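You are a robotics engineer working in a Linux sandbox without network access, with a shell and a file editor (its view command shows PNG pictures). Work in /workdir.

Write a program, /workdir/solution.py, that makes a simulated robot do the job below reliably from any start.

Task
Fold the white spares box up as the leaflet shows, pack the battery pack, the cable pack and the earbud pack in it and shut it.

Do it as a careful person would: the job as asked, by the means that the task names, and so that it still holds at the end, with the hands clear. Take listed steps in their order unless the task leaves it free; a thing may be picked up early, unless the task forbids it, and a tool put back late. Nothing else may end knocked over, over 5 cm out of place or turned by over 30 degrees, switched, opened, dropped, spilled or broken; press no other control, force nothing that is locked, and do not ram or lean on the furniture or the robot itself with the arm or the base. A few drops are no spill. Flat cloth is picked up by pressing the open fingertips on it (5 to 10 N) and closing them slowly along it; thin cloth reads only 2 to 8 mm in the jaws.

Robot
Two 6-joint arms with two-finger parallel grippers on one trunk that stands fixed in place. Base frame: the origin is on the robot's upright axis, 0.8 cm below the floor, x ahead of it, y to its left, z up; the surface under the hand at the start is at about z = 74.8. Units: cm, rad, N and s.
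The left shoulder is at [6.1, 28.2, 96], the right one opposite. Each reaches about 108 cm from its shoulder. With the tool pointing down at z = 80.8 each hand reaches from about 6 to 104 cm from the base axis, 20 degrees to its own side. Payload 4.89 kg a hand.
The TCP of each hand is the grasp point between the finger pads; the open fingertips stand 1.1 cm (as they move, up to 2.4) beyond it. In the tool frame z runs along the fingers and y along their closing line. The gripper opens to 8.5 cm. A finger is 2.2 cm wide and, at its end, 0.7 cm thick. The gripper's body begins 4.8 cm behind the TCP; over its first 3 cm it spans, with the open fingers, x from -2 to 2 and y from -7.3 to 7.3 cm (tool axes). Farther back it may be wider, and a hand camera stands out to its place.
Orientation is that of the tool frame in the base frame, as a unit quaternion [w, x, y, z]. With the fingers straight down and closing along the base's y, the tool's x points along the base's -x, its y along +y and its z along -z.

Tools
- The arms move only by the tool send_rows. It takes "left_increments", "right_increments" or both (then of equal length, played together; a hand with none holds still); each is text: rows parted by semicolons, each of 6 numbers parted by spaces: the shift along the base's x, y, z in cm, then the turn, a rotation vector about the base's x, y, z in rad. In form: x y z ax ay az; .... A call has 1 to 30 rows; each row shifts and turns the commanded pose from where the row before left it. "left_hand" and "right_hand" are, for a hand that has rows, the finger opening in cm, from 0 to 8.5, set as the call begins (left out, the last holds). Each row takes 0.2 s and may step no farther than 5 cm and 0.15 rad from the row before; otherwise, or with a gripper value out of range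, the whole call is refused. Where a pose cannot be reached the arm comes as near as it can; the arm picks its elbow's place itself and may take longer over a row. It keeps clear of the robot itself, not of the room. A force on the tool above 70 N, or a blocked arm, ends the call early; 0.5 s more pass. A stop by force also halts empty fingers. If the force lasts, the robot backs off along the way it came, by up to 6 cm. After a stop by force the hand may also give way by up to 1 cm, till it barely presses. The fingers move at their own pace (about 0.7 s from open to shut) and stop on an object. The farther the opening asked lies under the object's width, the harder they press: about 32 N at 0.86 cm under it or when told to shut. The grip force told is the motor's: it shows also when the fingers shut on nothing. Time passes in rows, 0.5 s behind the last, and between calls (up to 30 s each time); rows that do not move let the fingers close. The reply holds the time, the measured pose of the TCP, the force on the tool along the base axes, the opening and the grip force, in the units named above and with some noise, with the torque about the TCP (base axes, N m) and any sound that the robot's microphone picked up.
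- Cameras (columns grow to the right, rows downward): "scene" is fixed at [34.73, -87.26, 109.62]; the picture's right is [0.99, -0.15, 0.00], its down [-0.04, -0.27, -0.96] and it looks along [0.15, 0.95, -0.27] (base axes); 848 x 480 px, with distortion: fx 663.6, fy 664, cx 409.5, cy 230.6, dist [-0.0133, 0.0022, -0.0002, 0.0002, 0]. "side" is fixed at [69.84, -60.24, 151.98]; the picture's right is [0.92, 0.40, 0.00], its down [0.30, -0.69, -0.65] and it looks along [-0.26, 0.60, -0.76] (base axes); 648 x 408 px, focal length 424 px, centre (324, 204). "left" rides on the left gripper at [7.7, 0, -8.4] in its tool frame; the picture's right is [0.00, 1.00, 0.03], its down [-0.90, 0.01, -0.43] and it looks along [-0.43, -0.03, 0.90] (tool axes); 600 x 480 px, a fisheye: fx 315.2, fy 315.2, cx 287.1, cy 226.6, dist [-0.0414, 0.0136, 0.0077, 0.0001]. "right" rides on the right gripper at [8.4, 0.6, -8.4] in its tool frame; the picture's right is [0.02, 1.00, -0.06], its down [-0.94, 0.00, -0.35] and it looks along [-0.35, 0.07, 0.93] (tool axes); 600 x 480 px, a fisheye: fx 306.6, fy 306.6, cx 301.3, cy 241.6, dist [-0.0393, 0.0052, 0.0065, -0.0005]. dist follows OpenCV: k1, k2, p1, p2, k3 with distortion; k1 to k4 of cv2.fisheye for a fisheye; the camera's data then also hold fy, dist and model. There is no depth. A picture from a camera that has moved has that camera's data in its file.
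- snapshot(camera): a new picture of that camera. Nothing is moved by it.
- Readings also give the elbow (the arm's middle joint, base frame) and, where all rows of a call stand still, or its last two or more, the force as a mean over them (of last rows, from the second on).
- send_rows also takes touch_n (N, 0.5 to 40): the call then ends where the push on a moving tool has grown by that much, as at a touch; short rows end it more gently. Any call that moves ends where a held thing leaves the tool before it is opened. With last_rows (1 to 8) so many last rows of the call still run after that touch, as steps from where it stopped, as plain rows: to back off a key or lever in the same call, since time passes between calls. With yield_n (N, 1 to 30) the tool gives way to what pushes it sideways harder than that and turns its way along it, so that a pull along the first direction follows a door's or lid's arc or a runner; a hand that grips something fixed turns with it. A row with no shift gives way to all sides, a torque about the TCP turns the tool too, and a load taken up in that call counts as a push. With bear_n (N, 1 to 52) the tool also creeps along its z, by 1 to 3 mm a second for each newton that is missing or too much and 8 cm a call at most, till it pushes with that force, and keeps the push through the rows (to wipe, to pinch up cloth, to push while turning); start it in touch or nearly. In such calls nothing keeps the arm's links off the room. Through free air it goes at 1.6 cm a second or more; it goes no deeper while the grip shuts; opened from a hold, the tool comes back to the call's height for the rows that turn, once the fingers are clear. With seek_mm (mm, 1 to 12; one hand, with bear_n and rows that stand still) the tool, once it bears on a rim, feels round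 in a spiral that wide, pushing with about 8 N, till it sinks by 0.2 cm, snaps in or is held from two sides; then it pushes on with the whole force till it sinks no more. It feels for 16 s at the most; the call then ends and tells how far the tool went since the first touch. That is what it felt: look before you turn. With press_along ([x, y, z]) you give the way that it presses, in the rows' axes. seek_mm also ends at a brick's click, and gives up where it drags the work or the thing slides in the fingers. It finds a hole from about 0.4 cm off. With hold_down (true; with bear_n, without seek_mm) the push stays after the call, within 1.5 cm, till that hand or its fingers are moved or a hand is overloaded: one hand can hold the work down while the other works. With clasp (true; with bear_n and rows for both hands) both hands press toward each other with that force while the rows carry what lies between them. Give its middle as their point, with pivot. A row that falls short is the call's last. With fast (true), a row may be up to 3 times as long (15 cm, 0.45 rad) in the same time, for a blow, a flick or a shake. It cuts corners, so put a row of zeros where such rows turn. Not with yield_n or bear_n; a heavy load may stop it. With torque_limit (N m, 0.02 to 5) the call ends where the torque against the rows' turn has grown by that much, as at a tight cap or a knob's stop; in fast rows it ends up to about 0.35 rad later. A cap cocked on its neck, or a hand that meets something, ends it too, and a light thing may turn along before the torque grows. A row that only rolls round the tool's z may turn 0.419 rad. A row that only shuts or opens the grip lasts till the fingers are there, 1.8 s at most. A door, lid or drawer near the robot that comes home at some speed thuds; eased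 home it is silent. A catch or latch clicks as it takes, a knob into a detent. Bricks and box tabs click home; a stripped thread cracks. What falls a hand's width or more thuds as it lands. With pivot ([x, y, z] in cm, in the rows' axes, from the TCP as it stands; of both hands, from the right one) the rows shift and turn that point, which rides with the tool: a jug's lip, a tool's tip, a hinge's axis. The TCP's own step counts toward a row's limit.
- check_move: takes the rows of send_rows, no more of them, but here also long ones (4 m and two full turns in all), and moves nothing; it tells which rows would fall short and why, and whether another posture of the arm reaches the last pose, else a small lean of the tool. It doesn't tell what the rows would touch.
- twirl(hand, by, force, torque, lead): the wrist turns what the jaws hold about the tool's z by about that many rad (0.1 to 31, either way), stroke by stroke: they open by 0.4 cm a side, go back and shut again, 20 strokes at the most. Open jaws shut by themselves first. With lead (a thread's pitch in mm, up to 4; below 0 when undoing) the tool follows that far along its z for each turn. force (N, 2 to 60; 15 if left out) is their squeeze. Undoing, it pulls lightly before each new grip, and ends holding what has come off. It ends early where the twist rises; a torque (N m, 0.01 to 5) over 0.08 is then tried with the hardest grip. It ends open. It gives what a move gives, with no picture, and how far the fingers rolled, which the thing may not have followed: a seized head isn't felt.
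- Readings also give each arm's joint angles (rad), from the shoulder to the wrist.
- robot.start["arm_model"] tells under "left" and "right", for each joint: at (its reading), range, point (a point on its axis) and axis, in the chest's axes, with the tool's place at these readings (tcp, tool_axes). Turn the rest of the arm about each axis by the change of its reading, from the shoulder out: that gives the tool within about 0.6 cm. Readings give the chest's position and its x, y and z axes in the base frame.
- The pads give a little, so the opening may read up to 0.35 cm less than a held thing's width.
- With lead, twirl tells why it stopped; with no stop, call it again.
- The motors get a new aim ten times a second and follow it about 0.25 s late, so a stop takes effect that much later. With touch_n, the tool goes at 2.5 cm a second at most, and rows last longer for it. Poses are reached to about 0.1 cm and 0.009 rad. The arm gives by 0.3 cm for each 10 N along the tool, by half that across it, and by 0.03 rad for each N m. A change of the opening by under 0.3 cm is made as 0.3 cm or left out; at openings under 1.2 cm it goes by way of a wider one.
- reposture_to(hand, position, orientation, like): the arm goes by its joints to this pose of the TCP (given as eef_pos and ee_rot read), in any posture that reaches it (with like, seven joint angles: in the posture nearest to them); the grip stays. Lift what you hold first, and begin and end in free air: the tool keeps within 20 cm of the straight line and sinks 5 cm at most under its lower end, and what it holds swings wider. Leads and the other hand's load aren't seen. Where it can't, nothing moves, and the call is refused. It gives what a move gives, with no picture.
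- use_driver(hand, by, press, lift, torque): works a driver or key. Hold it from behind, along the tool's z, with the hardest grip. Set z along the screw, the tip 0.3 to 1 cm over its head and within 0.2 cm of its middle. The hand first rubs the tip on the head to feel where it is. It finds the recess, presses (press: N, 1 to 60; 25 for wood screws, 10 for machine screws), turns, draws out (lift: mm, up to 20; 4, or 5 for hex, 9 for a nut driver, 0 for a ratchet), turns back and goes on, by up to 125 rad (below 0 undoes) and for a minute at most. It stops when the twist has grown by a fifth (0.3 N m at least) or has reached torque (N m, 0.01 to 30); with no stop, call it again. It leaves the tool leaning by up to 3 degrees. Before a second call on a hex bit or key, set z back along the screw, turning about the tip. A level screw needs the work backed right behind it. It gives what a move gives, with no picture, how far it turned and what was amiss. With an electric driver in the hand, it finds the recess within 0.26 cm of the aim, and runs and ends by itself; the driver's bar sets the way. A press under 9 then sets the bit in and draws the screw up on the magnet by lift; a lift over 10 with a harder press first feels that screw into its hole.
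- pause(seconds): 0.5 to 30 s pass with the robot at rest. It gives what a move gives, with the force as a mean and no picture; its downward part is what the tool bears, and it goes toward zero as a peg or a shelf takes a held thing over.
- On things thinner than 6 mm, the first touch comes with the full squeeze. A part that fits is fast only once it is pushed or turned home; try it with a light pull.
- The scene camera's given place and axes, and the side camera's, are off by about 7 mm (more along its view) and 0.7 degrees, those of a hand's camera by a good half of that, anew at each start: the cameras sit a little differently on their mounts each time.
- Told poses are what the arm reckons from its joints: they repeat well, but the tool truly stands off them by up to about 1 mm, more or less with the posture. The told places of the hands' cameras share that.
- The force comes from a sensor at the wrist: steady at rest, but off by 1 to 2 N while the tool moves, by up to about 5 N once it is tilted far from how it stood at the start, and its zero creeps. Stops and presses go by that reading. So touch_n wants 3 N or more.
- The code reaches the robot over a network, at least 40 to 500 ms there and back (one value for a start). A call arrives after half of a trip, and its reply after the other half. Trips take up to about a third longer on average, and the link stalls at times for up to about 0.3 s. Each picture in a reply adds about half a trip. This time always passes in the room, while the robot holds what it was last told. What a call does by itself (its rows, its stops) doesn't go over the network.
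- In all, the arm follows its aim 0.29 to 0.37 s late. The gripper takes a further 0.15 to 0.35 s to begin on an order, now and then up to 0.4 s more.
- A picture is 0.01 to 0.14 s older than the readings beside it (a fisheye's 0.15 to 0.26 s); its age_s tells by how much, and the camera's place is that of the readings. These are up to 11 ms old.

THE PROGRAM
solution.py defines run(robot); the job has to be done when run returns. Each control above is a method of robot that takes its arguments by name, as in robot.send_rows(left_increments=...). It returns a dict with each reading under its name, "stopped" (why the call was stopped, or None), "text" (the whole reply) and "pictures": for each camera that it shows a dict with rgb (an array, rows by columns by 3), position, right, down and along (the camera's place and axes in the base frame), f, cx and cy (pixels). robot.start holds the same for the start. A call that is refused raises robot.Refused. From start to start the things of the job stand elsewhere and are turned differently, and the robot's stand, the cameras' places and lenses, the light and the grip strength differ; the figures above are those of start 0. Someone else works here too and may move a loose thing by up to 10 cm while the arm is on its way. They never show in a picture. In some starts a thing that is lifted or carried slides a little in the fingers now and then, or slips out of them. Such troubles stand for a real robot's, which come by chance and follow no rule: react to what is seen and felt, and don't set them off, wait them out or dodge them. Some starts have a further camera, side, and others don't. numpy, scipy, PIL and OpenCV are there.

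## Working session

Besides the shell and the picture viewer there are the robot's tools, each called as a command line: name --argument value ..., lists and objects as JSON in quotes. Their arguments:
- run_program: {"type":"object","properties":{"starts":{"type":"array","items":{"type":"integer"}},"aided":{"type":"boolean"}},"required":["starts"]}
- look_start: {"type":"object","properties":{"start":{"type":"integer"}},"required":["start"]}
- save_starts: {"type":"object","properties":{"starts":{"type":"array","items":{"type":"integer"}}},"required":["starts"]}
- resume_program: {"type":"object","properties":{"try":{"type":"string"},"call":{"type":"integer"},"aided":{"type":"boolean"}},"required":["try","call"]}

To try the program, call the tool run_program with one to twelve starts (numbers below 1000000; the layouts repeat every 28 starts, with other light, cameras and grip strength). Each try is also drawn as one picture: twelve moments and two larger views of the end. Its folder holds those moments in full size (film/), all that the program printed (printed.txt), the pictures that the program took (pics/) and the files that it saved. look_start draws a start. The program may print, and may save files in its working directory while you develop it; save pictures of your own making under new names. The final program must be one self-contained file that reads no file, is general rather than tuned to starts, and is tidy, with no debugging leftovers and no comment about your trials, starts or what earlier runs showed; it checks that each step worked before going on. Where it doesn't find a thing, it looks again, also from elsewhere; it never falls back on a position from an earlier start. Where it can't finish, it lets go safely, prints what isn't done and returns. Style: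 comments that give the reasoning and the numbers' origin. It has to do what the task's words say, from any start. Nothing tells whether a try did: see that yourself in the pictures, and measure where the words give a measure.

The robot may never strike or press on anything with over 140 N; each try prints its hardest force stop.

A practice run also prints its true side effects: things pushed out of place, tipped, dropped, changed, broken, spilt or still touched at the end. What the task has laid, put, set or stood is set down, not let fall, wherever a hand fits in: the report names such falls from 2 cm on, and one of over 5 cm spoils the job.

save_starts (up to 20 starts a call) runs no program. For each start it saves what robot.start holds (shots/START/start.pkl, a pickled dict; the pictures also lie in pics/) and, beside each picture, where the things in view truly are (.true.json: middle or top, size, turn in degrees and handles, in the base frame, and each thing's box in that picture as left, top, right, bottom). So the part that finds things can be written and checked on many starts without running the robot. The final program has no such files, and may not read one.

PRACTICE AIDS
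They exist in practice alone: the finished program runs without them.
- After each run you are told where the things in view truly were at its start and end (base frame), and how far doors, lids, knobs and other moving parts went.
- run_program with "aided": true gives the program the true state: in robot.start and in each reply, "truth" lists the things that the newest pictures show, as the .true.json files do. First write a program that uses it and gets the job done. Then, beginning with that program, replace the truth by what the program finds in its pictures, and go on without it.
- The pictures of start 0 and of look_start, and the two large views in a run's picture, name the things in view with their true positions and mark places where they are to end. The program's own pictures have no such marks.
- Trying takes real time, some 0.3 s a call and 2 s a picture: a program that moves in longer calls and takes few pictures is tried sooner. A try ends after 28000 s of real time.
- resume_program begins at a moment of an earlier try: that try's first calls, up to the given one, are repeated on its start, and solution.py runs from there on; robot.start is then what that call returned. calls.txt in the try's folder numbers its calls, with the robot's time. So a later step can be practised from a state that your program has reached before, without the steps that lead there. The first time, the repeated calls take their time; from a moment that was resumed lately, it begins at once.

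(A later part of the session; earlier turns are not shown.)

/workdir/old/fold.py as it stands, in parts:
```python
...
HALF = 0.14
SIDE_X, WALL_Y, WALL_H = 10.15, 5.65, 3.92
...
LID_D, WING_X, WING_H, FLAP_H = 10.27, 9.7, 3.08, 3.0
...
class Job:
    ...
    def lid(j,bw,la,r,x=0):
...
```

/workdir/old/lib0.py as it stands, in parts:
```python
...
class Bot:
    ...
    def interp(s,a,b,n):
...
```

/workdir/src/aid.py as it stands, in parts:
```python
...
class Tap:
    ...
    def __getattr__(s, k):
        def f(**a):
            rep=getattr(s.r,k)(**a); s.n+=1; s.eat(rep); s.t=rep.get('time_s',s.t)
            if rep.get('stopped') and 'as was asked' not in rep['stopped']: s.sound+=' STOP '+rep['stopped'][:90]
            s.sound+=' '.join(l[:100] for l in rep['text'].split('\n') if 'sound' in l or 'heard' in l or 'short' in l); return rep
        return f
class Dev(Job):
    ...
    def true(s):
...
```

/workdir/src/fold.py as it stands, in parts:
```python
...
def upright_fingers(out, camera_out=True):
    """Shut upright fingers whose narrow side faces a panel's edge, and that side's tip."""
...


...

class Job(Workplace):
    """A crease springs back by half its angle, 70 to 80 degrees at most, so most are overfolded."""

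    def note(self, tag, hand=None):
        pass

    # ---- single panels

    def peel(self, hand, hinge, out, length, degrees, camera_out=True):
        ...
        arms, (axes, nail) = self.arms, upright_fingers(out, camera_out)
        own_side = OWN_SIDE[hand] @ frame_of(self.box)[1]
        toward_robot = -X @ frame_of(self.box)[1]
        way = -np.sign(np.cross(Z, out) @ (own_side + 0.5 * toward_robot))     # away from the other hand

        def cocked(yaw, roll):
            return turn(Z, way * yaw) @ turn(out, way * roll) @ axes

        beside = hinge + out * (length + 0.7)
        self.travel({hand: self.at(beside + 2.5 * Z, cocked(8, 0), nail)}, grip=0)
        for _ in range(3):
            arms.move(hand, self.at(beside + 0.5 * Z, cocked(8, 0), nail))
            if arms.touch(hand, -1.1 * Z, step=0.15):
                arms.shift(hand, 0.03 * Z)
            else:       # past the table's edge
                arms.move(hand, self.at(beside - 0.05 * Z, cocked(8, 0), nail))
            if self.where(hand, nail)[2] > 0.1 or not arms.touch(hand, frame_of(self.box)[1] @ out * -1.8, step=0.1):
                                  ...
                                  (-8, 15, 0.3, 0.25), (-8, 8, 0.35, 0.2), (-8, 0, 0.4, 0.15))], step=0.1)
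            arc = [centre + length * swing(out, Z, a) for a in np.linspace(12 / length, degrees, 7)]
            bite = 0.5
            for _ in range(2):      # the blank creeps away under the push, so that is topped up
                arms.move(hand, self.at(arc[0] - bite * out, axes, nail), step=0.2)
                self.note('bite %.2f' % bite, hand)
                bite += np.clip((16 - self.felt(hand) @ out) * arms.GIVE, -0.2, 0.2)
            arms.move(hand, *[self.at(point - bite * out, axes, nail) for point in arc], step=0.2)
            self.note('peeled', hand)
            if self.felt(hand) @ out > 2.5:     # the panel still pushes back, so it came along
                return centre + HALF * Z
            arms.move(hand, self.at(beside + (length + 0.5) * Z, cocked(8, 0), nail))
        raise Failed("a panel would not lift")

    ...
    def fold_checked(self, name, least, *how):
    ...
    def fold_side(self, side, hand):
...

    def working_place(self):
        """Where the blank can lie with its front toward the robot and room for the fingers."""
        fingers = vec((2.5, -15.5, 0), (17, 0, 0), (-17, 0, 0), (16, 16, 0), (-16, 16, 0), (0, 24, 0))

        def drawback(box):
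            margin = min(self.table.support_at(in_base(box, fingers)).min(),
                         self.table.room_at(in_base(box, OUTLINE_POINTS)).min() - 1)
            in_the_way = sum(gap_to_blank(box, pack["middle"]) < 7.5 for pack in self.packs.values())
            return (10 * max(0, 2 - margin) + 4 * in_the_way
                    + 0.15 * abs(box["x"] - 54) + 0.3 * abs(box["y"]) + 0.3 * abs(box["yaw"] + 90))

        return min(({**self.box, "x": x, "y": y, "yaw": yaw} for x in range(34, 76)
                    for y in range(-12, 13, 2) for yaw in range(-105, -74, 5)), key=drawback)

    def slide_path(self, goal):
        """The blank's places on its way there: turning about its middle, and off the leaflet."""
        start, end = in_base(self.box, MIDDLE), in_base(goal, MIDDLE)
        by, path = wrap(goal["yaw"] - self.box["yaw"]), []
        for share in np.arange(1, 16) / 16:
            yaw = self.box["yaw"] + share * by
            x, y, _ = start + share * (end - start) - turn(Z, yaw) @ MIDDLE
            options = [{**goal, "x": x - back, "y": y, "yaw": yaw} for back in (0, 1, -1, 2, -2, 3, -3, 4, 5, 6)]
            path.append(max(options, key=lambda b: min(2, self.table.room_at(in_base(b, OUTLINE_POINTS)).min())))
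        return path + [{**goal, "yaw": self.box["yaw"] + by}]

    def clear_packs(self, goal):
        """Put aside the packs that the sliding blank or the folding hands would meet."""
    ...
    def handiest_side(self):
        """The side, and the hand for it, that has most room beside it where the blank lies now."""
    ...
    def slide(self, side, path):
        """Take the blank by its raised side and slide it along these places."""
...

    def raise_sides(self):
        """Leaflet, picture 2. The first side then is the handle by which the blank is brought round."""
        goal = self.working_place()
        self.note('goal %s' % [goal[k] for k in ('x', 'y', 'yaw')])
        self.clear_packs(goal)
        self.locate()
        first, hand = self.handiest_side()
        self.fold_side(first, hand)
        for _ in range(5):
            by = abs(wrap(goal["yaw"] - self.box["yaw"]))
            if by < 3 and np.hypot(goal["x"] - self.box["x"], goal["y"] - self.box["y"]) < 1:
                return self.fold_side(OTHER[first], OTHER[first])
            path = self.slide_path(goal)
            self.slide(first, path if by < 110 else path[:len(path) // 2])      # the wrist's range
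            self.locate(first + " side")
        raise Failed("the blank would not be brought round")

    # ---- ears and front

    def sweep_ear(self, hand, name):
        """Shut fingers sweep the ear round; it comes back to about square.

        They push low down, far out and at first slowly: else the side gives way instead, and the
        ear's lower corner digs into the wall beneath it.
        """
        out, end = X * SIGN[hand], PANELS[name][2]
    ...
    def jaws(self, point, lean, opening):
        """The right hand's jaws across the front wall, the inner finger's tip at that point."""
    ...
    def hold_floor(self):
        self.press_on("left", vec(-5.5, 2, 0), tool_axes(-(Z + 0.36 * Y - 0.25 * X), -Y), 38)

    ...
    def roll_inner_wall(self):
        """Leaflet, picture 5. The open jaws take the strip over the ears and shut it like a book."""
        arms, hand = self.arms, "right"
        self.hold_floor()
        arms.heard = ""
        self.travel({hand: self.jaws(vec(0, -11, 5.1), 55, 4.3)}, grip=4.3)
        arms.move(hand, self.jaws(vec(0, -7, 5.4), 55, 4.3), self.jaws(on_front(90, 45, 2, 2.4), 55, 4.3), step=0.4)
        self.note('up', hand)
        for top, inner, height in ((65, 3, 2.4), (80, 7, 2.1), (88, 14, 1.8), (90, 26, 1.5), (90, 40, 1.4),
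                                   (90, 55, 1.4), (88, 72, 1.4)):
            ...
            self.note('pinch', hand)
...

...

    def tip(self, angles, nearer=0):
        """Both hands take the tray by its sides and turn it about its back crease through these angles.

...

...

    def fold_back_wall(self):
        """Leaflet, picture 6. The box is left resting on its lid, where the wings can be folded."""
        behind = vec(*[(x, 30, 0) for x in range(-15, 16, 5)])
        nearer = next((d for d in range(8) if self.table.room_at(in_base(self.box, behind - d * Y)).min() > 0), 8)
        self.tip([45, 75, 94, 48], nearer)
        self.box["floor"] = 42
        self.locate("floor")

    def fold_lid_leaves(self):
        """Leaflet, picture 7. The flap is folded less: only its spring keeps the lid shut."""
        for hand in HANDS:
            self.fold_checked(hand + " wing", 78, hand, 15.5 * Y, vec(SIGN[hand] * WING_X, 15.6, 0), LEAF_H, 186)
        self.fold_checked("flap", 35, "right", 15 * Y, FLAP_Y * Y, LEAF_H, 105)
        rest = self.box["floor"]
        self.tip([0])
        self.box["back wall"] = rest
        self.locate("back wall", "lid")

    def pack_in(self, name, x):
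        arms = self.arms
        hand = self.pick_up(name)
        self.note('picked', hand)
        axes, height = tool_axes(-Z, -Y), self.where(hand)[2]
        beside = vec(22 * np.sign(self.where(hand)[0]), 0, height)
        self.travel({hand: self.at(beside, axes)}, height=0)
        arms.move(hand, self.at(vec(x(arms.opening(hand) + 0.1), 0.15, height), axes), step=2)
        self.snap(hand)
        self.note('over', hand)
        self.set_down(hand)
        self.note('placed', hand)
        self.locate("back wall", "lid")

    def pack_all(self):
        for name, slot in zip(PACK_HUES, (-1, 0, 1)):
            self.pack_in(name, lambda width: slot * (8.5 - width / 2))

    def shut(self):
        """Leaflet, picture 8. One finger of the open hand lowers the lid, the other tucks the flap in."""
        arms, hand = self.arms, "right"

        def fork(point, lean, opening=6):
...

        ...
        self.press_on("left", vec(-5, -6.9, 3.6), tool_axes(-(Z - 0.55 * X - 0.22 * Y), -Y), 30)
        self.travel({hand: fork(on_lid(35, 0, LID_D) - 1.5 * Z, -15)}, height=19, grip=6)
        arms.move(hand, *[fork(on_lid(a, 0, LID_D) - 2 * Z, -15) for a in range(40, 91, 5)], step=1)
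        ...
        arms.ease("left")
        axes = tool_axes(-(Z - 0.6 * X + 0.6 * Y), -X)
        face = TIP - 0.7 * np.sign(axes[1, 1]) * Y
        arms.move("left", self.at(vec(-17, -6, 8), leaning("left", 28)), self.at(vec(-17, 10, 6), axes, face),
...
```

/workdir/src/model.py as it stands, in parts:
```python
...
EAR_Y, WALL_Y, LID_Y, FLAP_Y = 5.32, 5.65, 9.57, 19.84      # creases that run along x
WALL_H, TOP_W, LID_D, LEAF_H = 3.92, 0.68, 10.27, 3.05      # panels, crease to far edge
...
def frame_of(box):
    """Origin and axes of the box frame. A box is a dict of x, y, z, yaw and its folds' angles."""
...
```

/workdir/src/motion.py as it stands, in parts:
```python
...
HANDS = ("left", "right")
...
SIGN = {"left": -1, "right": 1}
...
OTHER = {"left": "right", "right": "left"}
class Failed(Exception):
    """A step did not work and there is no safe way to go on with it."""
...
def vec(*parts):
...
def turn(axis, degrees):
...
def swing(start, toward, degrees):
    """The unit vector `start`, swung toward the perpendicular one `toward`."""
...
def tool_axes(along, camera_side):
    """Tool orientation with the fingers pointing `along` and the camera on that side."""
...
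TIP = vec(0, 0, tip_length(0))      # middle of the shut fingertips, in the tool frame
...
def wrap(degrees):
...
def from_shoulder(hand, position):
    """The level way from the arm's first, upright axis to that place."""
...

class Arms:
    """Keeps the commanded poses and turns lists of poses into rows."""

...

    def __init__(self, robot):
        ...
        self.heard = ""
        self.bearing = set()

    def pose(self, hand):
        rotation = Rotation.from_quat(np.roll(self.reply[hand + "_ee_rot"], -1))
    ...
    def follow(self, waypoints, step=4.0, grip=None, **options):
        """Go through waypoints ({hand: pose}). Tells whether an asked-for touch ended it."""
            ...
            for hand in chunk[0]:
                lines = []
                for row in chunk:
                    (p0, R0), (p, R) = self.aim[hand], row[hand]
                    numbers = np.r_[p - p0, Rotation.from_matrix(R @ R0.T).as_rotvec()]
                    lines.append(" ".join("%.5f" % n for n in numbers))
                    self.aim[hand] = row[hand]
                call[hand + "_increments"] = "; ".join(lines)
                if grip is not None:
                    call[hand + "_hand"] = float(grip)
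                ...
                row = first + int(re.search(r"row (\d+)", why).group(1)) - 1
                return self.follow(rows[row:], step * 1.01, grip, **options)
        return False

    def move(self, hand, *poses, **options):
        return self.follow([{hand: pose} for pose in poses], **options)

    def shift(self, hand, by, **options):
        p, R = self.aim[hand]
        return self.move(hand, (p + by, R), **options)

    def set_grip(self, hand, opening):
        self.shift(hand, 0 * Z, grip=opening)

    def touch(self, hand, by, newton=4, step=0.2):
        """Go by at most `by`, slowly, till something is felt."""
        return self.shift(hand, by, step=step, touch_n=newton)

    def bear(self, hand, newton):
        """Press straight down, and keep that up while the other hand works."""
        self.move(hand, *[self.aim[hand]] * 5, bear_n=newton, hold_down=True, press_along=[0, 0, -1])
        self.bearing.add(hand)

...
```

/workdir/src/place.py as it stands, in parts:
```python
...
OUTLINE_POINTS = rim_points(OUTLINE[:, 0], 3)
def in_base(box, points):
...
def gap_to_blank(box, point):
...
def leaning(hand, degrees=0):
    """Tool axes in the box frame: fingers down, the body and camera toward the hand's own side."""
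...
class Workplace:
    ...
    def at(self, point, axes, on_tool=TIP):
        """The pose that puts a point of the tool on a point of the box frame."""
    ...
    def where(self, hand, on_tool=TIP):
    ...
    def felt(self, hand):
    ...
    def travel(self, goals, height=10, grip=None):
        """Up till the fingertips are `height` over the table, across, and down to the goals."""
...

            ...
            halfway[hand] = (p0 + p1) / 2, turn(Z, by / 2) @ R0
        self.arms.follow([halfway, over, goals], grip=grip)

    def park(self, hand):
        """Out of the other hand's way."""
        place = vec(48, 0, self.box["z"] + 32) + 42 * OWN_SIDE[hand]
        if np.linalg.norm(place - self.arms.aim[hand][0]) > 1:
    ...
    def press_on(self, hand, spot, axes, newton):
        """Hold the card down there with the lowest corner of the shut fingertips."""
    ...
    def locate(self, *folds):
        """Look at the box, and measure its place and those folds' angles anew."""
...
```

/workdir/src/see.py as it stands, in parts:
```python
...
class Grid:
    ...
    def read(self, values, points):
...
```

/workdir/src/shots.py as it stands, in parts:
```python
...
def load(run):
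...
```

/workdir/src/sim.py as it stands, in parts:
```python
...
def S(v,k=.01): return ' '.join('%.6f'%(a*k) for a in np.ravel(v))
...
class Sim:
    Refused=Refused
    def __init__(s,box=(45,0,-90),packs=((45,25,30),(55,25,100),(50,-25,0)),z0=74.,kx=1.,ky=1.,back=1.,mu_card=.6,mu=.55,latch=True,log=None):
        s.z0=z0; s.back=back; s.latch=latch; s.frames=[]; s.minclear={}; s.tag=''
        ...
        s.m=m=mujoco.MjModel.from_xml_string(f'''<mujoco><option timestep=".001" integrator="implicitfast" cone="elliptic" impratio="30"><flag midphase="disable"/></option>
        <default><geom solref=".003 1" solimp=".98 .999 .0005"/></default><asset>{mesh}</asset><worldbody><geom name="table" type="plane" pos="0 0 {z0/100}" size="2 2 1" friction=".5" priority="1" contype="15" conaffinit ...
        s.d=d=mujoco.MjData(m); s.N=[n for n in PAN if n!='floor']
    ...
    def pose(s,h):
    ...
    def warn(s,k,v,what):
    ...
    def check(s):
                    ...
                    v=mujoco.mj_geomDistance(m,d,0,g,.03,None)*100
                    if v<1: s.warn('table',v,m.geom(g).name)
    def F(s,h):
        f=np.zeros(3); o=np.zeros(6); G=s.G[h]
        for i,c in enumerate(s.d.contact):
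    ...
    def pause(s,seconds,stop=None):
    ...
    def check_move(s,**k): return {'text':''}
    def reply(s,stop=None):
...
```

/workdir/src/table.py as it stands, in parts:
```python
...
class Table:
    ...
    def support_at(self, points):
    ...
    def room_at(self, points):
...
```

```bash
cd /workdir && grep -h "out of reach" runs/031*/log.txt | sed 's/.*right hand out/right hand out/' | cut -c1-300; grep -E "^(13[0-9]|14[0-9]|15[0-9]|16[0-9]) " runs/031_start10/log.txt | cut -c1-100; ls runs/031_start5; python3 - <<'E'
import json,glob
for i in range(28):
    T={}
    for f in glob.glob('/workdir/shots/%d/pics/*.true.json'%i):
        d=json.load(open(f)); d=d if isinstance(d,list) else d.get('things',d)
        for t in d: T[t['name']]=t
    print(i,[round(v) for v in T['white spares box']['centre'][:2]],round(T['white spares box']['yaw']),'L',[round(v) for v in T['leaflet']['centre'][:2]] if 'leaflet' in T else '',end='; ')
E
```

```text
right hand out of reach, approached as far as the arm can: row 1 (row 1: joint 3 at its end (1 is at
right hand out of reach, approached as far as the arm can: row 13 (row 13: the arm would meet the ro
130 look 0.91 rs~86 rfe~100 rbe~90 err 0.1,0.0,0.0/0.5 rbe=89 
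139 edge r(2.9,-14.9,-0.2) F(2,-2,2) O(-2,-8,38) box=0.0,0.2,0.0/-90/0 
141 bite 0.50 r(3.1,-14.6,-0.1) F(2,-7,0) O(-1,-3,35) fw=2 box=0.1,0.5,0.0/-89/0 
142 bite 0.70 r(3.1,-14.5,-0.1) F(3,-10,1) O(-1,-1,37)  
143 peeled r(3.1,-12.2,3.5) F(1,-7,2) O(-1,3,37) fw=6 wt=42 iw=14 box=0.0,0.7,0.0/-88/0 
144 curl r(3.1,-9.5,3.6) F(-1,-6,1) O(-1,2,37) fw=10 wt=80 iw=11 
151 look 0.95 wt~42 err 0.1,0.0,0.0/0.3 fw=0 wt=39 iw=1 
157 grip r(3.1,-9.6,1.5) F(1,2,0) w0.28 O(-3,-10,39) fw=6 wt=72 iw=12 box=-0.1,0.1,0.0/-88/0 
158 raise r(3.2,-5.3,4.9) F(3,-4,-8) w0.28 O(-1,-5,37) ls=82 lfe=88 rfe=88 fw=84 wt=32 iw=0 box=0.1,
159 raise r(3.1,-7.7,4.0) F(-3,8,-8) w0.28 O(-2,-6,38) lfe=80 rfe=82 fw=50 wt=46 iw=6 box=0.0,0.2,0.
166 look 0.95 fw~39 wt~46 err 0.0,0.0,0.0/0.4 fw=41 wt=39 iw=2 
calls.txt
film
film.png
log.pkl
log.txt
pics
printed.txt
shots.pkl
solution.py
state0.pkl
state1.pkl
state2.pkl
state3.pkl
0 [42, -6] 140 L [81, -6]; 1 [51, -8] -109 L ; 2 [47, -3] -113 L [85, -4]; 3 [62, -2] -107 L ; 4 [48, -12] -17 L ; 5 [39, 22] -78 L [74, -2]; 6 [41, 4] -106 L [84, 1]; 7 [38, 4] -130 L [77, -13]; 8 [48, 2] -105 L ; 9 [59, -4] -79 L ; 10 [77, -4] 87 L ; 11 [44, -2] -136 L [79, 5]; 12 [43, 12] 106 L [77, 6]; 13 [53, -10] 47 L [81, -7]; 14 [38, -14] -99 L [82, -12]; 15 [72, 7] 141 L ; 16 [71, -2] -69 L ; 17 [62, -2] -68 L ; 18 [56, -12] 0 L [93, 7]; 19 [60, 5] 128 L ; 20 [46, -4] 15 L [78, 1]; 21 [46, -10] 44 L [79, -6]; 22 [60, 2] 178 L [90, -10]; 23 [41, -8] -111 L [82, -24]; 24 [60, -10] -177 L [86, -8]; 25 [51, 4] -158 L [82, 3]; 26 [44, -13] 27 L [72, 0]; 27 [48, -5] 159 L [88, -3]; 
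```

```bash
cd /workdir && python3 - <<'E'
s=open('src/motion.py').read()
s=s.replace('''                return self.follow(rows[row:], step * 1.01, grip, **options)
        return False
''','''                return self.follow(rows[row:], step * 1.01, grip, **options)
            if "out of reach" in self.reply["text"]:
                self.make_good(chunk[-1], 1.5)
        return False

    def make_good(self, goals, limit=None):
        """Rows that were stopped or fell short leave the command off its aim: take that anew."""
        self.reply = self.robot.pause(seconds=0.5)
        self.aim.update({hand: self.pose(hand) for hand in goals})
        if not self.correcting:
            self.correcting = True
            try:
                self.follow([goals], step=1)
            finally:
                self.correcting = False
        if limit and self.miss(goals) > limit:
            raise Failed("a pose is out of the arm's reach")

    def miss(self, goals):
        return max(np.linalg.norm(self.pose(hand)[0] - goals[hand][0]) for hand in goals)
''').replace("        self.bearing = set()\n","        self.bearing = set()\n        self.correcting = False\n").replace('''"""Press straight down, and keep that up while the other hand works."""
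        self.move(hand, *[self.aim[hand]] * 5, bear_n=newton, hold_down=True, press_along=[0, 0, -1])''','''"""Press down, and keep that up while the other hand works."""
        # A pressing arm bends outward; the slant keeps it from shoving the card away.
        self.move(hand, *[self.aim[hand]] * 5, bear_n=newton, hold_down=True, press_along=[-0.15, 0, -1])''')
open('src/motion.py','w').write(s)
s=open('src/place.py').read()
s=s.replace('''        self.arms.follow([halfway, over, goals], grip=grip)
''','''        self.arms.follow([halfway, over, goals], grip=grip)
        if self.arms.miss(goals) > 0.15:
            self.note('miss %.2f' % self.arms.miss(goals))
            self.arms.make_good(goals)
''')
open('src/place.py','w').write(s)
s=open('src/fold.py').read()
a=s.index("        beside = hinge + out * (length + 0.7)"); b=s.index("            self.note('peeled', hand)")
s=s[:a]+'''        def press(point, axes, newton):
            """Go on from that point till the edge pushes back so hard; the blank creeps meanwhile."""
            for _ in range(7):
                arms.move(hand, self.at(point, axes, nail), step=0.2)
                missing = newton - (self.felt(hand) - zero) @ out
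                if abs(missing) < 2.5:
                    break
                point = point - out * np.clip(missing * arms.GIVE, -0.25, 0.25)
            self.note('bite', hand)
            return point

        beside = hinge + out * (length + 0.7)
        self.travel({hand: self.at(beside + 2.5 * Z, cocked(8, 0), nail)}, grip=0)
        zero = self.felt(hand)
        for _ in range(3):
            arms.move(hand, self.at(beside + 0.5 * Z, cocked(8, 0), nail))
            if arms.touch(hand, -1.1 * Z, step=0.15):
                arms.shift(hand, 0.03 * Z)
            else:       # past the table's edge
                arms.move(hand, self.at(beside - 0.15 * Z, cocked(8, 0), nail))
            if self.where(hand, nail)[2] > 0.1:
                raise Failed("a panel's edge is not where it was seen")
            edge = press(self.where(hand, nail) - 0.9 * out, cocked(8, 0), 10) + 0.25 * out
            arms.move(hand, *[self.at(edge - depth * out + rise * Z, cocked(yaw, roll), nail)
                              for yaw, roll, depth, rise in (
                                  (8, 5, 0.3, 0.08), (8, 10, 0.3, 0.17), *[(8, 15, 0.3, 0.25)] * 2,
                                  (3, 15, 0.35, 0.25), (-3, 15, 0.35, 0.25), (-8, 15, 0.3, 0.25),
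                                  (-8, 8, 0.35, 0.2), (-8, 0, 0.4, 0.15))], step=0.1)
            centre = press(edge - 0.5 * out + 0.2 * Z, axes, 15) - out * length - 0.2 * Z
            arms.move(hand, *[self.at(centre + length * swing(out, Z, a), axes, nail)
                              for a in np.linspace(12 / length, degrees, 7)], step=0.2)
'''+s[b:]
s=s.replace('''            if self.felt(hand) @ out > 2.5:     # the panel still pushes back, so it came along
                return centre + HALF * Z''','''            if (self.felt(hand) - zero) @ out > 2.5:        # it still pushes back, so it came along
                return centre + 15 * arms.GIVE * out + HALF * Z''')
a=s.index("    def tip(self"); b=s.index("    def pack_in")
s=s[:a]+'''    def fold_back_wall(self):
        """Leaflet, picture 6. With the lid held down, the tray is pushed up on end against it.

        The box is left resting on its lid, so that the wings can be folded on the table.
        """
        arms, crease = self.arms, WALL_Y * Y + 2 * X

        def against(angle, bite):
            low = np.interp(angle, (0, 25, 60), (-0.1, 0.2, 2))
            return self.at(crease + (2 * WALL_Y + HALF) * swing(-Y, Z, angle) - HALF * swing(Z, Y, angle)
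                           + bite * Y - low * Z + 0.2 * Z, *upright_fingers(-Y))

        self.press_on("left", vec(-1, 18, 0), leaning("left", 30), 35)
        self.travel({"right": against(0, -1)}, grip=0)
        arms.move("right", against(0, 0.4), step=0.3)
        self.note('push', 'right')
        for seg in (range(4, 30, 4), range(32, 70, 6), range(72, 97, 6)):
            arms.move("right", *[against(a, np.interp(a, (15, 60), (0.4, 0))) for a in seg], step=0.5)
            self.note('tip', 'right')
        arms.move("right", *[against(a, 0) for a in range(80, 29, -10)], step=1)
        self.note('rest', 'right')
        self.box["floor"] = 42
        self.locate("floor")

    def tip_forward(self):
        """Take the tray by its side and stand it on its floor again."""
        arms, crease, tilt = self.arms, WALL_Y * Y, self.box["floor"]

        def grip(angle, back_off=0):
            return self.at(crease + turn(X, -angle) @ (vec(SIDE_X, 0.3, 2) - crease),
                           turn(X, 25 - angle) @ tool_axes(-Z, -Y), TIP + back_off * Z)

        self.travel({"right": grip(tilt, 4)}, height=14, grip=3.5)
        arms.move("right", grip(tilt), step=1)
        arms.set_grip("right", 0)
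        self.note('grip', 'right')
        arms.move("right", *[grip(a) for a in np.linspace(tilt, 0, 6)], step=0.5)
        self.note('down', 'right')
        arms.set_grip("right", 3.5)
        arms.move("right", grip(0, 4), step=1.5)
        self.box.update({"floor": 0, "back wall": tilt})
        self.locate("back wall", "lid")

    def fold_lid_leaves(self):
        """Leaflet, picture 7. The flap is folded less: only its spring keeps the lid shut."""
        for hand in HANDS:
            self.fold_checked(hand + " wing", 78, hand, 15.5 * Y, vec(SIGN[hand] * WING_X, 15.6, 0), LEAF_H, 186)
        self.fold_checked("flap", 35, "right", 15 * Y, FLAP_Y * Y, LEAF_H, 105)
        self.tip_forward()

'''+s[b:]
s=s.replace('''    def note(self, tag, hand=None):
        pass

''','')
open('src/fold.py','w').write(s)
s=open('src/aid.py').read()
s=s.replace("l[:100] for l","l[:220].replace('out of reach, approached as far as the arm can','OOR') for l").replace("or 'short' in l","or 'out of reach' in l")
open('src/aid.py','w').write(s)
s=open('src/sim.py').read()
s=s.replace("latch=True,log=None):","latch=True,log=None,foot=120):").replace("{W}</worldbody>","{W}<body pos=\"{S([foot+7.1,0,z0+13.25])}\" euler=\"0 26.5 0\"><geom name=\"sheet\" type=\"box\" size=\".004 .25 .148\" contype=\"0\" conaffinity=\"0\"/></body></worldbody>")
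s=s.replace("""                    if v<1: s.warn('table',v,m.geom(g).name)
""","""                    if v<1: s.warn('table',v,m.geom(g).name)
                    if d.geom_xpos[g][0]>d.geom('sheet').xpos[0]-.15 and 0!=(v:=mujoco.mj_geomDistance(m,d,m.geom('sheet').id,g,.03,None)*100)<2: s.warn('leaflet',v,m.geom(g).name)
""")
open('src/sim.py','w').write(s)
E
./mk; python3 src/local.py "box=(44,-13,27)" foot=65 "STRIP=(22,65)" "packs=((40,25,30),(50,30,100),(50,-38,0))" | awk '!s[$5$6$7]++'; ./ll loc/log.txt 5 6 "hold|edge|bite|pinch|latch|over" | cut -c1-110; grep -E "goal|miss|FAIL" loc/log.txt | cut -c1-100; tail -3 loc/log.txt | cut -c1-100
```

```text
sim 544s wall 108s
  WARN after ('112 grip', 'force') (np.float64(-48.21), 'left')
  WARN after ('134 latch', 'hands') (1.38, ('left link12', 'right plug'))
  WARN after ('140 press', 'hands') (1.42, ('left link12', 'right plug'))
  WARN after ('141 open', 'hands') (1.39, ('left link12', 'right plug'))
  WARN after ('144 look', 'touch wall top') (0, 'right link00')
  WARN after ('151 tip', 'force') (np.float64(-54.07), 'right')
  WARN after ('152 tip', 'force') (np.float64(-63.2), 'right')
  WARN after ('153 tip', 'force') (np.float64(-63.71), 'right')
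  WARN after ('203 hold', 'leaflet') (0.44, 'right plug')
  WARN after ('209 bite', 'leaflet') (0.39, 'right plug')
  WARN after ('211 bite', 'leaflet') (1.4, 'right plug')
  WARN after ('213 over', 'leaflet') (1.83, 'right plug')
150 push r(2.0,-6.9,0.3) F(0,-14,4)  
151 tip r(2.0,-5.8,5.2) F(0,-16,5) bw=16 l=7 box=0.0,0.5,2.7/-84/23 
152 tip r(2.0,-0.6,10.1) F(0,-26,47) bw=61 l=0 box=0.0,3.0,4.9/-84/61 
153 tip r(2.0,5.3,11.4) F(-1,-13,62) bw=92 rbe=114 lbe=114 box=0.0,5.9,5.6/-84/92 JAM {'back wall|right back e
154 rest r(2.0,-5.5,5.4) F(0,-1,1) bw=26 rbe=98 lbe=98 box=0.0,0.7,2.5/-84/27 
157 look bw=41 box=0.0,1.4,3.7/-84/40 
== 5 fold_back_wall done, call 157, 310 s
169 peeled l(-13.3,15.9,1.5) F(-10,-1,2) llw=37 
175 rest l(-12.1,15.9,1.9) F(0,0,0) llw=106 
178 look box=0.0,1.4,3.7/-84/40 
190 peeled r(13.3,15.3,1.5) F(10,-1,2) rlw=37 
196 rest r(12.1,15.3,1.9) F(0,0,0) rlw=106 
199 look box=0.0,1.4,3.7/-84/40 
212 peeled r(2.0,22.6,2.2) F(1,9,0) lf=55 box=-0.1,1.2,3.7/-84/41 
214 rest r(2.0,23.5,0.5) F(0,0,0) lf=49 
217 look box=0.0,1.4,3.7/-84/40 
220 grip r(10.2,2.9,5.0) F(0,0,0) w0.27 rs=90 
221 down r(10.2,0.3,2.0) F(0,0,0) w0.27 box=0.0,0.0,0.0/-84/0 
225 look  
== 6 fold_lid_leaves done, call 225, 424 s
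0 goal [39, 0, -85] box=0.0,0.0,0.0/27/0 
289 press r(0.0,-2.1,4.0) F(0,-2,5) l=93 lf=84 
292 look box=0.0,0.0,0.0/-84/0 bat=-6.2,0.2,0.9/-1/0 cab=0.0,0.2,0.9/0/0 ear=6.1,0.2,0.9/0/0 
== 8 shut done, call 292, 544 s
```

```bash
cd /workdir && python3 - <<'E'
s=open('src/fold.py').read()
a=s.index("        def against(angle, bite):"); b=s.index('''        self.note('rest', 'right')
        self.box["floor"] = 42''')
s=s[:a]+'''        def against(angle, bite=0.3):
            return self.at(crease + turn(X, -angle) @ vec(0, bite - 2 * WALL_Y - HALF, 2.9), *upright_fingers(-Y))

        self.press_on("left", vec(-1, 18, 0), leaning("left", 30), 35)
        self.travel({"right": against(0, -1)}, grip=0)
        arms.move("right", against(0), step=0.3)
        self.note('push', 'right')
        for seg in (range(4, 30, 4), range(32, 70, 6), range(71, 96, 6), range(87, 46, -8)):
            arms.move("right", *[against(a) for a in seg], step=0.5)
            self.note('tip', 'right')
        arms.move("right", against(44, -2), step=0.3)
'''+s[b:]
open('src/fold.py','w').write(s)
E
./mk loc/state4.pkl 6; python3 src/local.py "load='4'" | awk '!s[$5$6$7]++'; ./ll loc/log.txt 5 6 | cut -c1-110
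./mk; cat >> solution.py <<'E'
def run(robot):
    j=Job(robot); out={}; j.box['z']=73.5
    def hold(spot,axes): return j.at(spot,axes)
    def sets():
        hf=hold(vec(-5.5,2,0),tool_axes(-(Z+.36*Y-.25*X),-Y))
        return {'V':(hf,j.jaws(vec(0,-11,10),55,4.3)),'v':(hf,j.jaws(vec(0,-11,5.1),55,4.3)),'w':(hf,j.jaws(vec(0,-10,5.1),42,4.3)),
         'P':(hf,j.at(vec(3,-14.7,0),*upright_fingers(-Y))),
         'A':(hold(vec(0,9,3),tool_axes(-(Z-.6*X+.6*Y),-X)),j.at(vec(0,-3,6),turn(X,50)@leaning('right'))),
         'F':(hold(vec(-2.8,13,0),leaning('left',33)),j.at(vec(2,24.7,0),tool_axes(-Z,-Y))),
         'K':(hold(vec(-5,-6.9,3.6),tool_axes(-(Z-.55*X-.22*Y),-Y)),j.at(vec(0,15,19),turn(X,-15)@leaning('right')))}
    for x in (36,39,42,46,50,64,68,72):
      for y in (-14,-7,0,7,14):
        for yaw in (-110,-90,-70):
          j.box.update(x=x,y=y,yaw=yaw)
          for k,P in sets().items():
            if (k in 'VvwP')!=(x<55): continue
            a={h+'_increments':' '.join('%.4f'%n for n in np.r_[p-j.arms.aim[h][0],Rotation.from_matrix(R@j.arms.aim[h][1].T).as_rotvec()]) for h,(p,R) in zip(HANDS,P)}
            r=robot.check_move(**a); out[x,y,yaw,k]={n:v for n,v in r.items() if n in('text',)}; keys=list(r)
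    out['keys']=keys; pickle.dump(out,open('reach.pkl','wb'))
E
```

```text
sim 33s wall 5s
150 push r(2.0,-6.9,3.0) F(0,-10,3) fw=90 wt=80 iw=100 rs=88 rfe=89 rbe=99 ls=88 lfe=89 lbe=98 box=0.0,0.0,0.0
151 tip r(2.0,-4.3,8.0) F(0,-11,6) bw=26 l=2 box=0.0,0.6,2.7/-84/27 
152 tip r(2.0,3.0,11.7) F(0,-3,9) bw=68 l=0 box=0.0,3.6,5.2/-84/68 
153 tip r(2.0,8.2,11.5) F(0,-5,23) bw=91 l=3 rbe=106 lbe=106 box=0.0,6.0,5.8/-84/94 JAM {'back wall|left back 
154 tip r(2.0,-1.1,10.4) F(0,-5,8) bw=47 l=0 rbe=98 lbe=98 box=0.0,1.8,4.2/-84/47 
155 rest r(2.0,-3.1,11.4) F(0,0,0) bw=41 box=0.0,1.4,3.7/-84/41 
158 look box=0.0,1.3,3.7/-84/40 
== 5 fold_back_wall done, call 158, 33 s
```

run_program --starts '[3]' --aided true

```text
start 3: the program ran to its end; ended at 183 s after 435 calls; force stops 0; side effects: none; picture: runs/032_start3/film.png
truly, at the start (base frame, cm): white spares box middle [62.2, -1.9, 73.5], turned -107.0 degrees; battery pack middle [49.9, 27.8, 74.2], turned 90.0 degrees; white spares box inside top [62.3, -2.0, 73.6], turned -107.0 degrees; cable pack middle [50.0, 17.7, 74.1], turned -162.0 degrees; earbud pack middle [47.3, -26.2, 74.1], turned -39.0 degrees; white spares box right side middle [58.6, -13.5, 73.5], turned to 0.0 degrees (shut 90.0, open 0.0); white spares box right back ear middle [65.8, -15.7, 73.5], turned to 0.0 degrees (shut 90.0, open 0.0); white spares box right front ear middle [51.2, -11.2, 73.5], turned to 0.0 degrees (shut 90.0, open 0.0); white spares box right lid wing middle [73.2, -17.0, 73.5], turned to 0.0 degrees (shut 90.0, open 0.0); white spares box back wall middle [69.5, -4.2, 73.5], turned to -0.0 degrees (shut 90.0, open 0.0); white spares box front wall middle [54.9, 0.3, 73.5], turned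 to -0.0 degrees (shut 90.0, open 0.0); white spares box lid middle [76.2, -6.3, 73.5], turned to -0.0 degrees (shut 90.0, open 0.0); white spares box wall top middle [52.7, 1.0, 73.5], turned to -0.0 degrees (shut 90.0, open 0.0); white spares box left front ear middle [58.4, 11.9, 73.5], turned to 0.0 degrees (shut 90.0, open 0.0); white spares box inner wall middle [50.6, 1.7, 73.5], turned to 0.0 degrees (shut 90.0, open 0.0); white spares box left side middle [65.8, 9.6, 73.5], turned to 0.0 degrees (shut 90.0, open 0.0)
truly, at the end (base frame, cm): white spares box middle [62.2, -1.9, 73.5], turned -107.0 degrees; battery pack middle [49.9, 27.8, 74.2], turned 90.0 degrees; white spares box inside top [62.3, -2.0, 73.6], turned -107.0 degrees; cable pack middle [50.0, 17.7, 74.1], turned -162.0 degrees; earbud pack middle [47.3, -26.2, 74.1], turned -39.0 degrees; white spares box right side middle [58.6, -13.5, 73.5], turned to 0.0 degrees (shut 90.0, open 0.0); white spares box right back ear middle [65.8, -15.7, 73.5], turned to 0.0 degrees (shut 90.0, open 0.0); white spares box right front ear middle [51.2, -11.2, 73.5], turned to 0.0 degrees (shut 90.0, open 0.0); white spares box right lid wing middle [73.2, -17.0, 73.5], turned to 0.0 degrees (shut 90.0, open 0.0); white spares box back wall middle [69.5, -4.2, 73.5], turned to -0.0 degrees (shut 90.0, open 0.0); white spares box front wall middle [54.9, 0.3, 73.5], turned to -0.0 degrees (shut 90.0, open 0.0); white spares box lid middle [76.2, -6.3, 73.5], turned to -0.0 degrees (shut 90.0, open 0.0); white spares box wall top middle [52.7, 1.0, 73.5], turned to -0.0 degrees (shut 90.0, open 0.0); white spares box left front ear middle [58.4, 11.9, 73.5], turned to 0.0 degrees (shut 90.0, open 0.0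); white spares box inner wall middle [50.6, 1.7, 73.5], turned to 0.0 degrees (shut 90.0, open 0.0); white spares box left side middle [65.8, 9.6, 73.5], turned to 0.0 degrees (shut 90.0, open 0.0)
truly, parts that move: white spares box right side turns from 90 (shut) to 0 (open) degrees: 0 at the start, 0 to 0 on the way, 0 at the end; white spares box right back ear turns from 90 (shut) to 0 (open) degrees: 0 at the start, 0 to 0 on the way, 0 at the end; white spares box right front ear turns from 90 (shut) to 0 (open) degrees: 0 at the start, 0 to 0 on the way, 0 at the end; white spares box right lid wing turns from 90 (shut) to 0 (open) degrees: 0 at the start, 0 to 0 on the way, 0 at the end; white spares box back wall turns from 90 (shut) to 0 (open) degrees: -0 at the start, -0 to -0 on the way, -0 at the end; white spares box front wall turns from 90 (shut) to 0 (open) degrees: -0 at the start, -0 to -0 on the way, -0 at the end; white spares box lid turns from 90 (shut) to 0 (open) degrees: -0 at the start, -0 to -0 on the way, -0 at the end; white spares box wall top turns from 90 (shut) to 0 (open) degrees: -0 at the start, -0 to -0 on the way, -0 at the end
```

```bash
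cd /workdir; python3 - <<'E'
import pickle,glob,re,collections
o=pickle.load(open(glob.glob('/workdir/runs/032*/reach.pkl')[0],'rb')); print(o.pop('keys'))
C=collections.Counter(re.sub(r'-?[\d.]+','#',v['text'])[:170] for v in o.values())
for t,n in C.most_common(5): print(n,t)
ok=C.most_common(1)[0][0]
for x in sorted({k[0] for k in o}):
    print(x,' | '.join(' '.join('%-4s'%(''.join(k[3] for k,v in o.items() if k[:3]==(x,y,yaw) and re.sub(r'-?[\d.]+','#',v['text'])[:170]!=ok) or '.') for y in (-14,-7,0,7,14)) for yaw in (-110,-90,-70)))
E
```

```text
['stopped', 'text', 'right hand would fall short', 'truth', 'pictures']
238 every row is in reach
79 right hand would fall short: row # (row #: the arm would meet the robot's body; short by # cm and # rad; no clear posture reaches the last pose from here; it does with th
30 right hand would fall short: row # (row #: joint # at its end (# is at the shoulder); short by # cm and # rad; no clear posture reaches the last pose from here; it does w
30 right hand would fall short: row # (row #: joint # at its end (# is at the shoulder); short by # cm and # rad; no clear posture reaches the last pose from here)
20 right hand would fall short: row # (row #: the arm would meet the robot's body; short by # cm and # rad; no clear posture reaches the last pose from here)
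36 Vvw  Vvw  Vvw  Vvw  Vvw  | Vvw  Vvw  Vvw  Vvw  Vvw  | VvwP Vvw  Vvw  Vvw  Vvw 
39 vw   vw   vw   Vvw  Vvw  | Vvw  vw   vw   vw   vw   | Vvw  Vvw  v    v    v   
42 .    .    .    V    Vvw  | Vvw  v    .    .    .    | Vvw  Vvw  v    v    v   
46 .    .    .    .    Vvw  | v    v    .    .    .    | Vvw  Vv   v    v    v   
50 .    .    .    .    V    | v    v    .    .    .    | Vvw  v    v    v    v   
64 A    A    A    A    K    | .    .    K    FK   FK   | .    K    FK   FK   FK  
68 A    A    AK   AK   AFK  | A    K    FK   FK   FK   | K    FK   FK   FK   FK  
72 AF   AK   AFK  AFK  AFK  | AFK  AFK  AFK  FK   FK   | FK   FK   FK   FK   FK  
```

```bash
cd /workdir; python3 - <<'E'
s=open('src/motion.py').read()
s=s.replace('''                lines = []
                for row in chunk:
                    (p0, R0), (p, R) = self.aim[hand], row[hand]
                    numbers = np.r_[p - p0, Rotation.from_matrix(R @ R0.T).as_rotvec()]
                    lines.append(" ".join("%.5f" % n for n in numbers))
                    self.aim[hand] = row[hand]
                call[hand + "_increments"] = "; ".join(lines)
''','''                call[hand + "_increments"] = increments(self.aim[hand], *[row[hand] for row in chunk])
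                self.aim[hand] = chunk[-1][hand]
''').replace('''class Arms:''','''def increments(*poses):
    rows = [np.r_[p - p0, Rotation.from_matrix(R @ R0.T).as_rotvec()] for (p0, R0), (p, R) in zip(poses, poses[1:])]
    return "; ".join(" ".join("%.5f" % number for number in row) for row in rows)


class Arms:''').replace('''    def move(self, hand, *poses''','''    def can_reach(self, hand, poses):
        reply = self.robot.check_move(**{hand + "_increments": increments(self.aim[hand], *poses)})
        return "fall short" not in reply["text"]

    def move(self, hand, *poses''')
open('src/motion.py','w').write(s)
s=open('src/fold.py').read()
a=s.index("    def working_place"); b=s.index("    def slide_path")
s=s[:a]+'''    def drawback(self, box, work):
        """By how many cm that place for the box lacks table, room or reach for that work."""
        support = self.table.support_at(in_base(box, work["on table"])).min()
        room = self.table.room_at(in_base(box, work["clear"])).min()
        lack = max(0, 2 - support) + max(0, 2 - room)
        for hand in HANDS:
            wrists = in_base(box, [tip - WRIST * axes[:, 2] for tip, axes in work[hand]])
            # An arm is stretched at 90 cm, and its wrist meets the trunk at x = 10.
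            lack += max(0, 12 - wrists[:, 0].min(), max(np.linalg.norm(from_shoulder(hand, w)) for w in wrists) - 87)
        return lack

    def in_reach(self, box, work):
        yaw = frame_of(box)[1]
        return all(self.arms.can_reach(hand, [(in_base(box, tip - axes @ TIP), yaw @ axes) for tip, axes in work[hand]])
                   for hand in HANDS)

    def working_place(self, work):
        """Where the blank can lie for that work, with its front toward the robot."""
        def cost(box):
            in_the_way = sum(gap_to_blank(box, pack["middle"]) < 7.5 for pack in self.packs.values())
            return (10 * self.drawback(box, work) + 2 * self.drawback(box, LID_WORK) + 3 * in_the_way
                    + 0.1 * abs(box["x"] - 54) + 0.3 * abs(box["y"]) + 0.2 * abs(box["yaw"] + 95))

        places = [{**self.box, "x": x, "y": y, "yaw": yaw} for x in range(34, 76)
                  for y in range(-12, 13, 3) for yaw in (-109, -102, -95, -88)]
        for box in sorted(places, key=cost)[:150]:
            if self.in_reach(box, work):
                self.note('goal %s lack %.1f %.1f' % ([box[k] for k in ('x', 'y', 'yaw')], self.drawback(box, work), self.drawback(box, LID_WORK)))
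                return box
        raise Failed("there is no place in reach to fold the box")

'''+s[b:]
a=s.index("    def raise_sides"); b=s.index("    # ---- ears and front")
s=s[:a]+'''    def bring(self, side, goal):
        for _ in range(5):
            by = abs(wrap(goal["yaw"] - self.box["yaw"]))
            if by < 3 and np.hypot(goal["x"] - self.box["x"], goal["y"] - self.box["y"]) < 0.8:
                return
            path = self.slide_path(goal)
            self.slide(side, path if by < 110 else path[:len(path) // 2])       # the wrist's range
            self.locate()
        raise Failed("the box would not slide to its working place")

    def raise_sides(self):
        """Leaflet, picture 2. The first side then is the handle by which the blank is brought round."""
        goal = self.working_place(FRONT_WORK)
        self.clear_packs(goal)
        self.locate()
        first, hand = self.handiest_side()
        self.fold_side(first, hand)
        self.bring(first, goal)
        self.fold_side(OTHER[first], OTHER[first])

    def make_room(self, work):
        """On a narrow or far table no one place will do for both the front and the lid."""
        if self.drawback(self.box, work) > 1 or not self.in_reach(self.box, work):
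            goal = self.working_place(work)
            self.clear_packs(goal)
            self.locate()
            self.bring("right", goal)

'''+s[b:]
s=s.replace('''class Job(Workplace):''','''WRIST = 26.6        # from the fingertips back to the wrist's middle
FLOOR_HOLD = tool_axes(-(Z + 0.36 * Y - 0.25 * X), -Y)
BACKING = tool_axes(-(Z - 0.6 * X + 0.6 * Y), -X)

# What the two halves of the work need, in the box frame: points that must be on the table,
# points that must be clear of the leaflet, and the fingertips' most awkward poses.
FRONT_WORK = {
    "on table": vec((-16, -7, 0), (16, -7, 0), (-8, 18, 0), (8, 18, 0)),
    "clear": np.vstack([OUTLINE_POINTS, 23 * X, -23 * X]),
    "left": [(vec(-5.5, 3, 10), FLOOR_HOLD)],
    "right": [(vec(3, -12.5, 8), tool_axes(-swing(Z, -Y, 40), X)), (vec(3, -12.5, 3.5), tool_axes(-swing(Z, -Y, 40), X)),
              (vec(3, -6, 4), tool_axes(-swing(Z, -Y, 56), X))],
}
LID_WORK = {
    "on table": vec((-10, -3, 0), (10, -3, 0), (-12, 20, 0), (12, 20, 0)),
    "clear": vec((-22, 15, 0), (22, 15, 0), (-8, 23, 0), (8, 23, 0), (2, 25.5, 0)),
    "left": [(vec(0, 9.5, 3), BACKING)],
    "right": [(vec(2, 25.5, 10), tool_axes(-Z, -Y)), (vec(0, 16, 16), turn(X, -15) @ leaning("right"))],
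}


class Job(Workplace):''')
s=s.replace('tool_axes(-(Z + 0.36 * Y - 0.25 * X), -Y), 38)','FLOOR_HOLD, 40)').replace("        axes = tool_axes(-(Z - 0.6 * X + 0.6 * Y), -X)\n","        axes = BACKING\n")
s=s.replace('''        self.press_on("left", vec(-1, 18, 0)''','''        self.make_room(LID_WORK)
        self.press_on("left", vec(-1, 18, 0)''').replace("range(71, 96, 6)","range(69, 94, 6)")
s=s.replace("self.jaws(vec(0, -11, 5.1), 55, 4.3)","self.jaws(vec(0, -10, 5.1), 40, 4.3)").replace("self.jaws(vec(0, -7, 5.4), 55, 4.3)","self.jaws(vec(0, -7, 5.4), 47, 4.3)")
s=s.replace("-15)}, height=19, grip=6)","-15)}, height=16, grip=6)")
open('src/fold.py','w').write(s)
E
./mk; (python3 src/local.py "box=(44,-13,27)" foot=65 "STRIP=(22,65)" "packs=((40,25,30),(50,30,100),(50,-38,0))" | awk '!s[$5$6$7]++';  grep -E "goal|miss|FAIL" loc/log.txt | cut -c1-100; tail -1 loc/log.txt | cut -c1-100) > v/o1 2>&1 &
cd /workdir; (python3 src/local.py "dir='loc2'" "box=(77,-4,87)" foot=100 "STRIP=(55,100)" "packs=((67,23,30),(88,23,100),(72,-27,0))" | awk '!s[$5$6$7]++';  grep -E "goal|miss|FAIL" loc2/log.txt | cut -c1-100; tail -1 loc2/log.txt | cut -c1-100); wait; cat v/o1
```

```text
sim 584s wall 106s
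  WARN after ('126 grip', 'force') (np.float64(-48.2), 'left')
  WARN after ('148 latch', 'hands') (1.38, ('left link12', 'right plug'))
  WARN after ('154 press', 'hands') (1.42, ('left link12', 'right plug'))
  WARN after ('155 open', 'hands') (1.39, ('left link12', 'right plug'))
2 goal [65, -3, -88] lack 0.0 5.7 box=0.0,0.0,0.0/87/0 
160 goal [61, -6, -95] lack 0.0 0.0  
== 8 shut done, call 318, 584 s
sim 565s wall 107s
  WARN after ('136 latch', 'hands') (1.38, ('left link12', 'right plug'))
  WARN after ('142 press', 'hands') (1.42, ('left link12', 'right plug'))
  WARN after ('143 open', 'hands') (1.39, ('left link12', 'right plug'))
  WARN after ('217 hold', 'leaflet') (1.99, 'right plug')
2 goal [41, 0, -88] lack 1.0 3.5 box=0.0,0.0,0.0/27/0 
148 goal [38, 0, -95] lack 0.0 0.0  
== 8 shut done, call 306, 565 s
```

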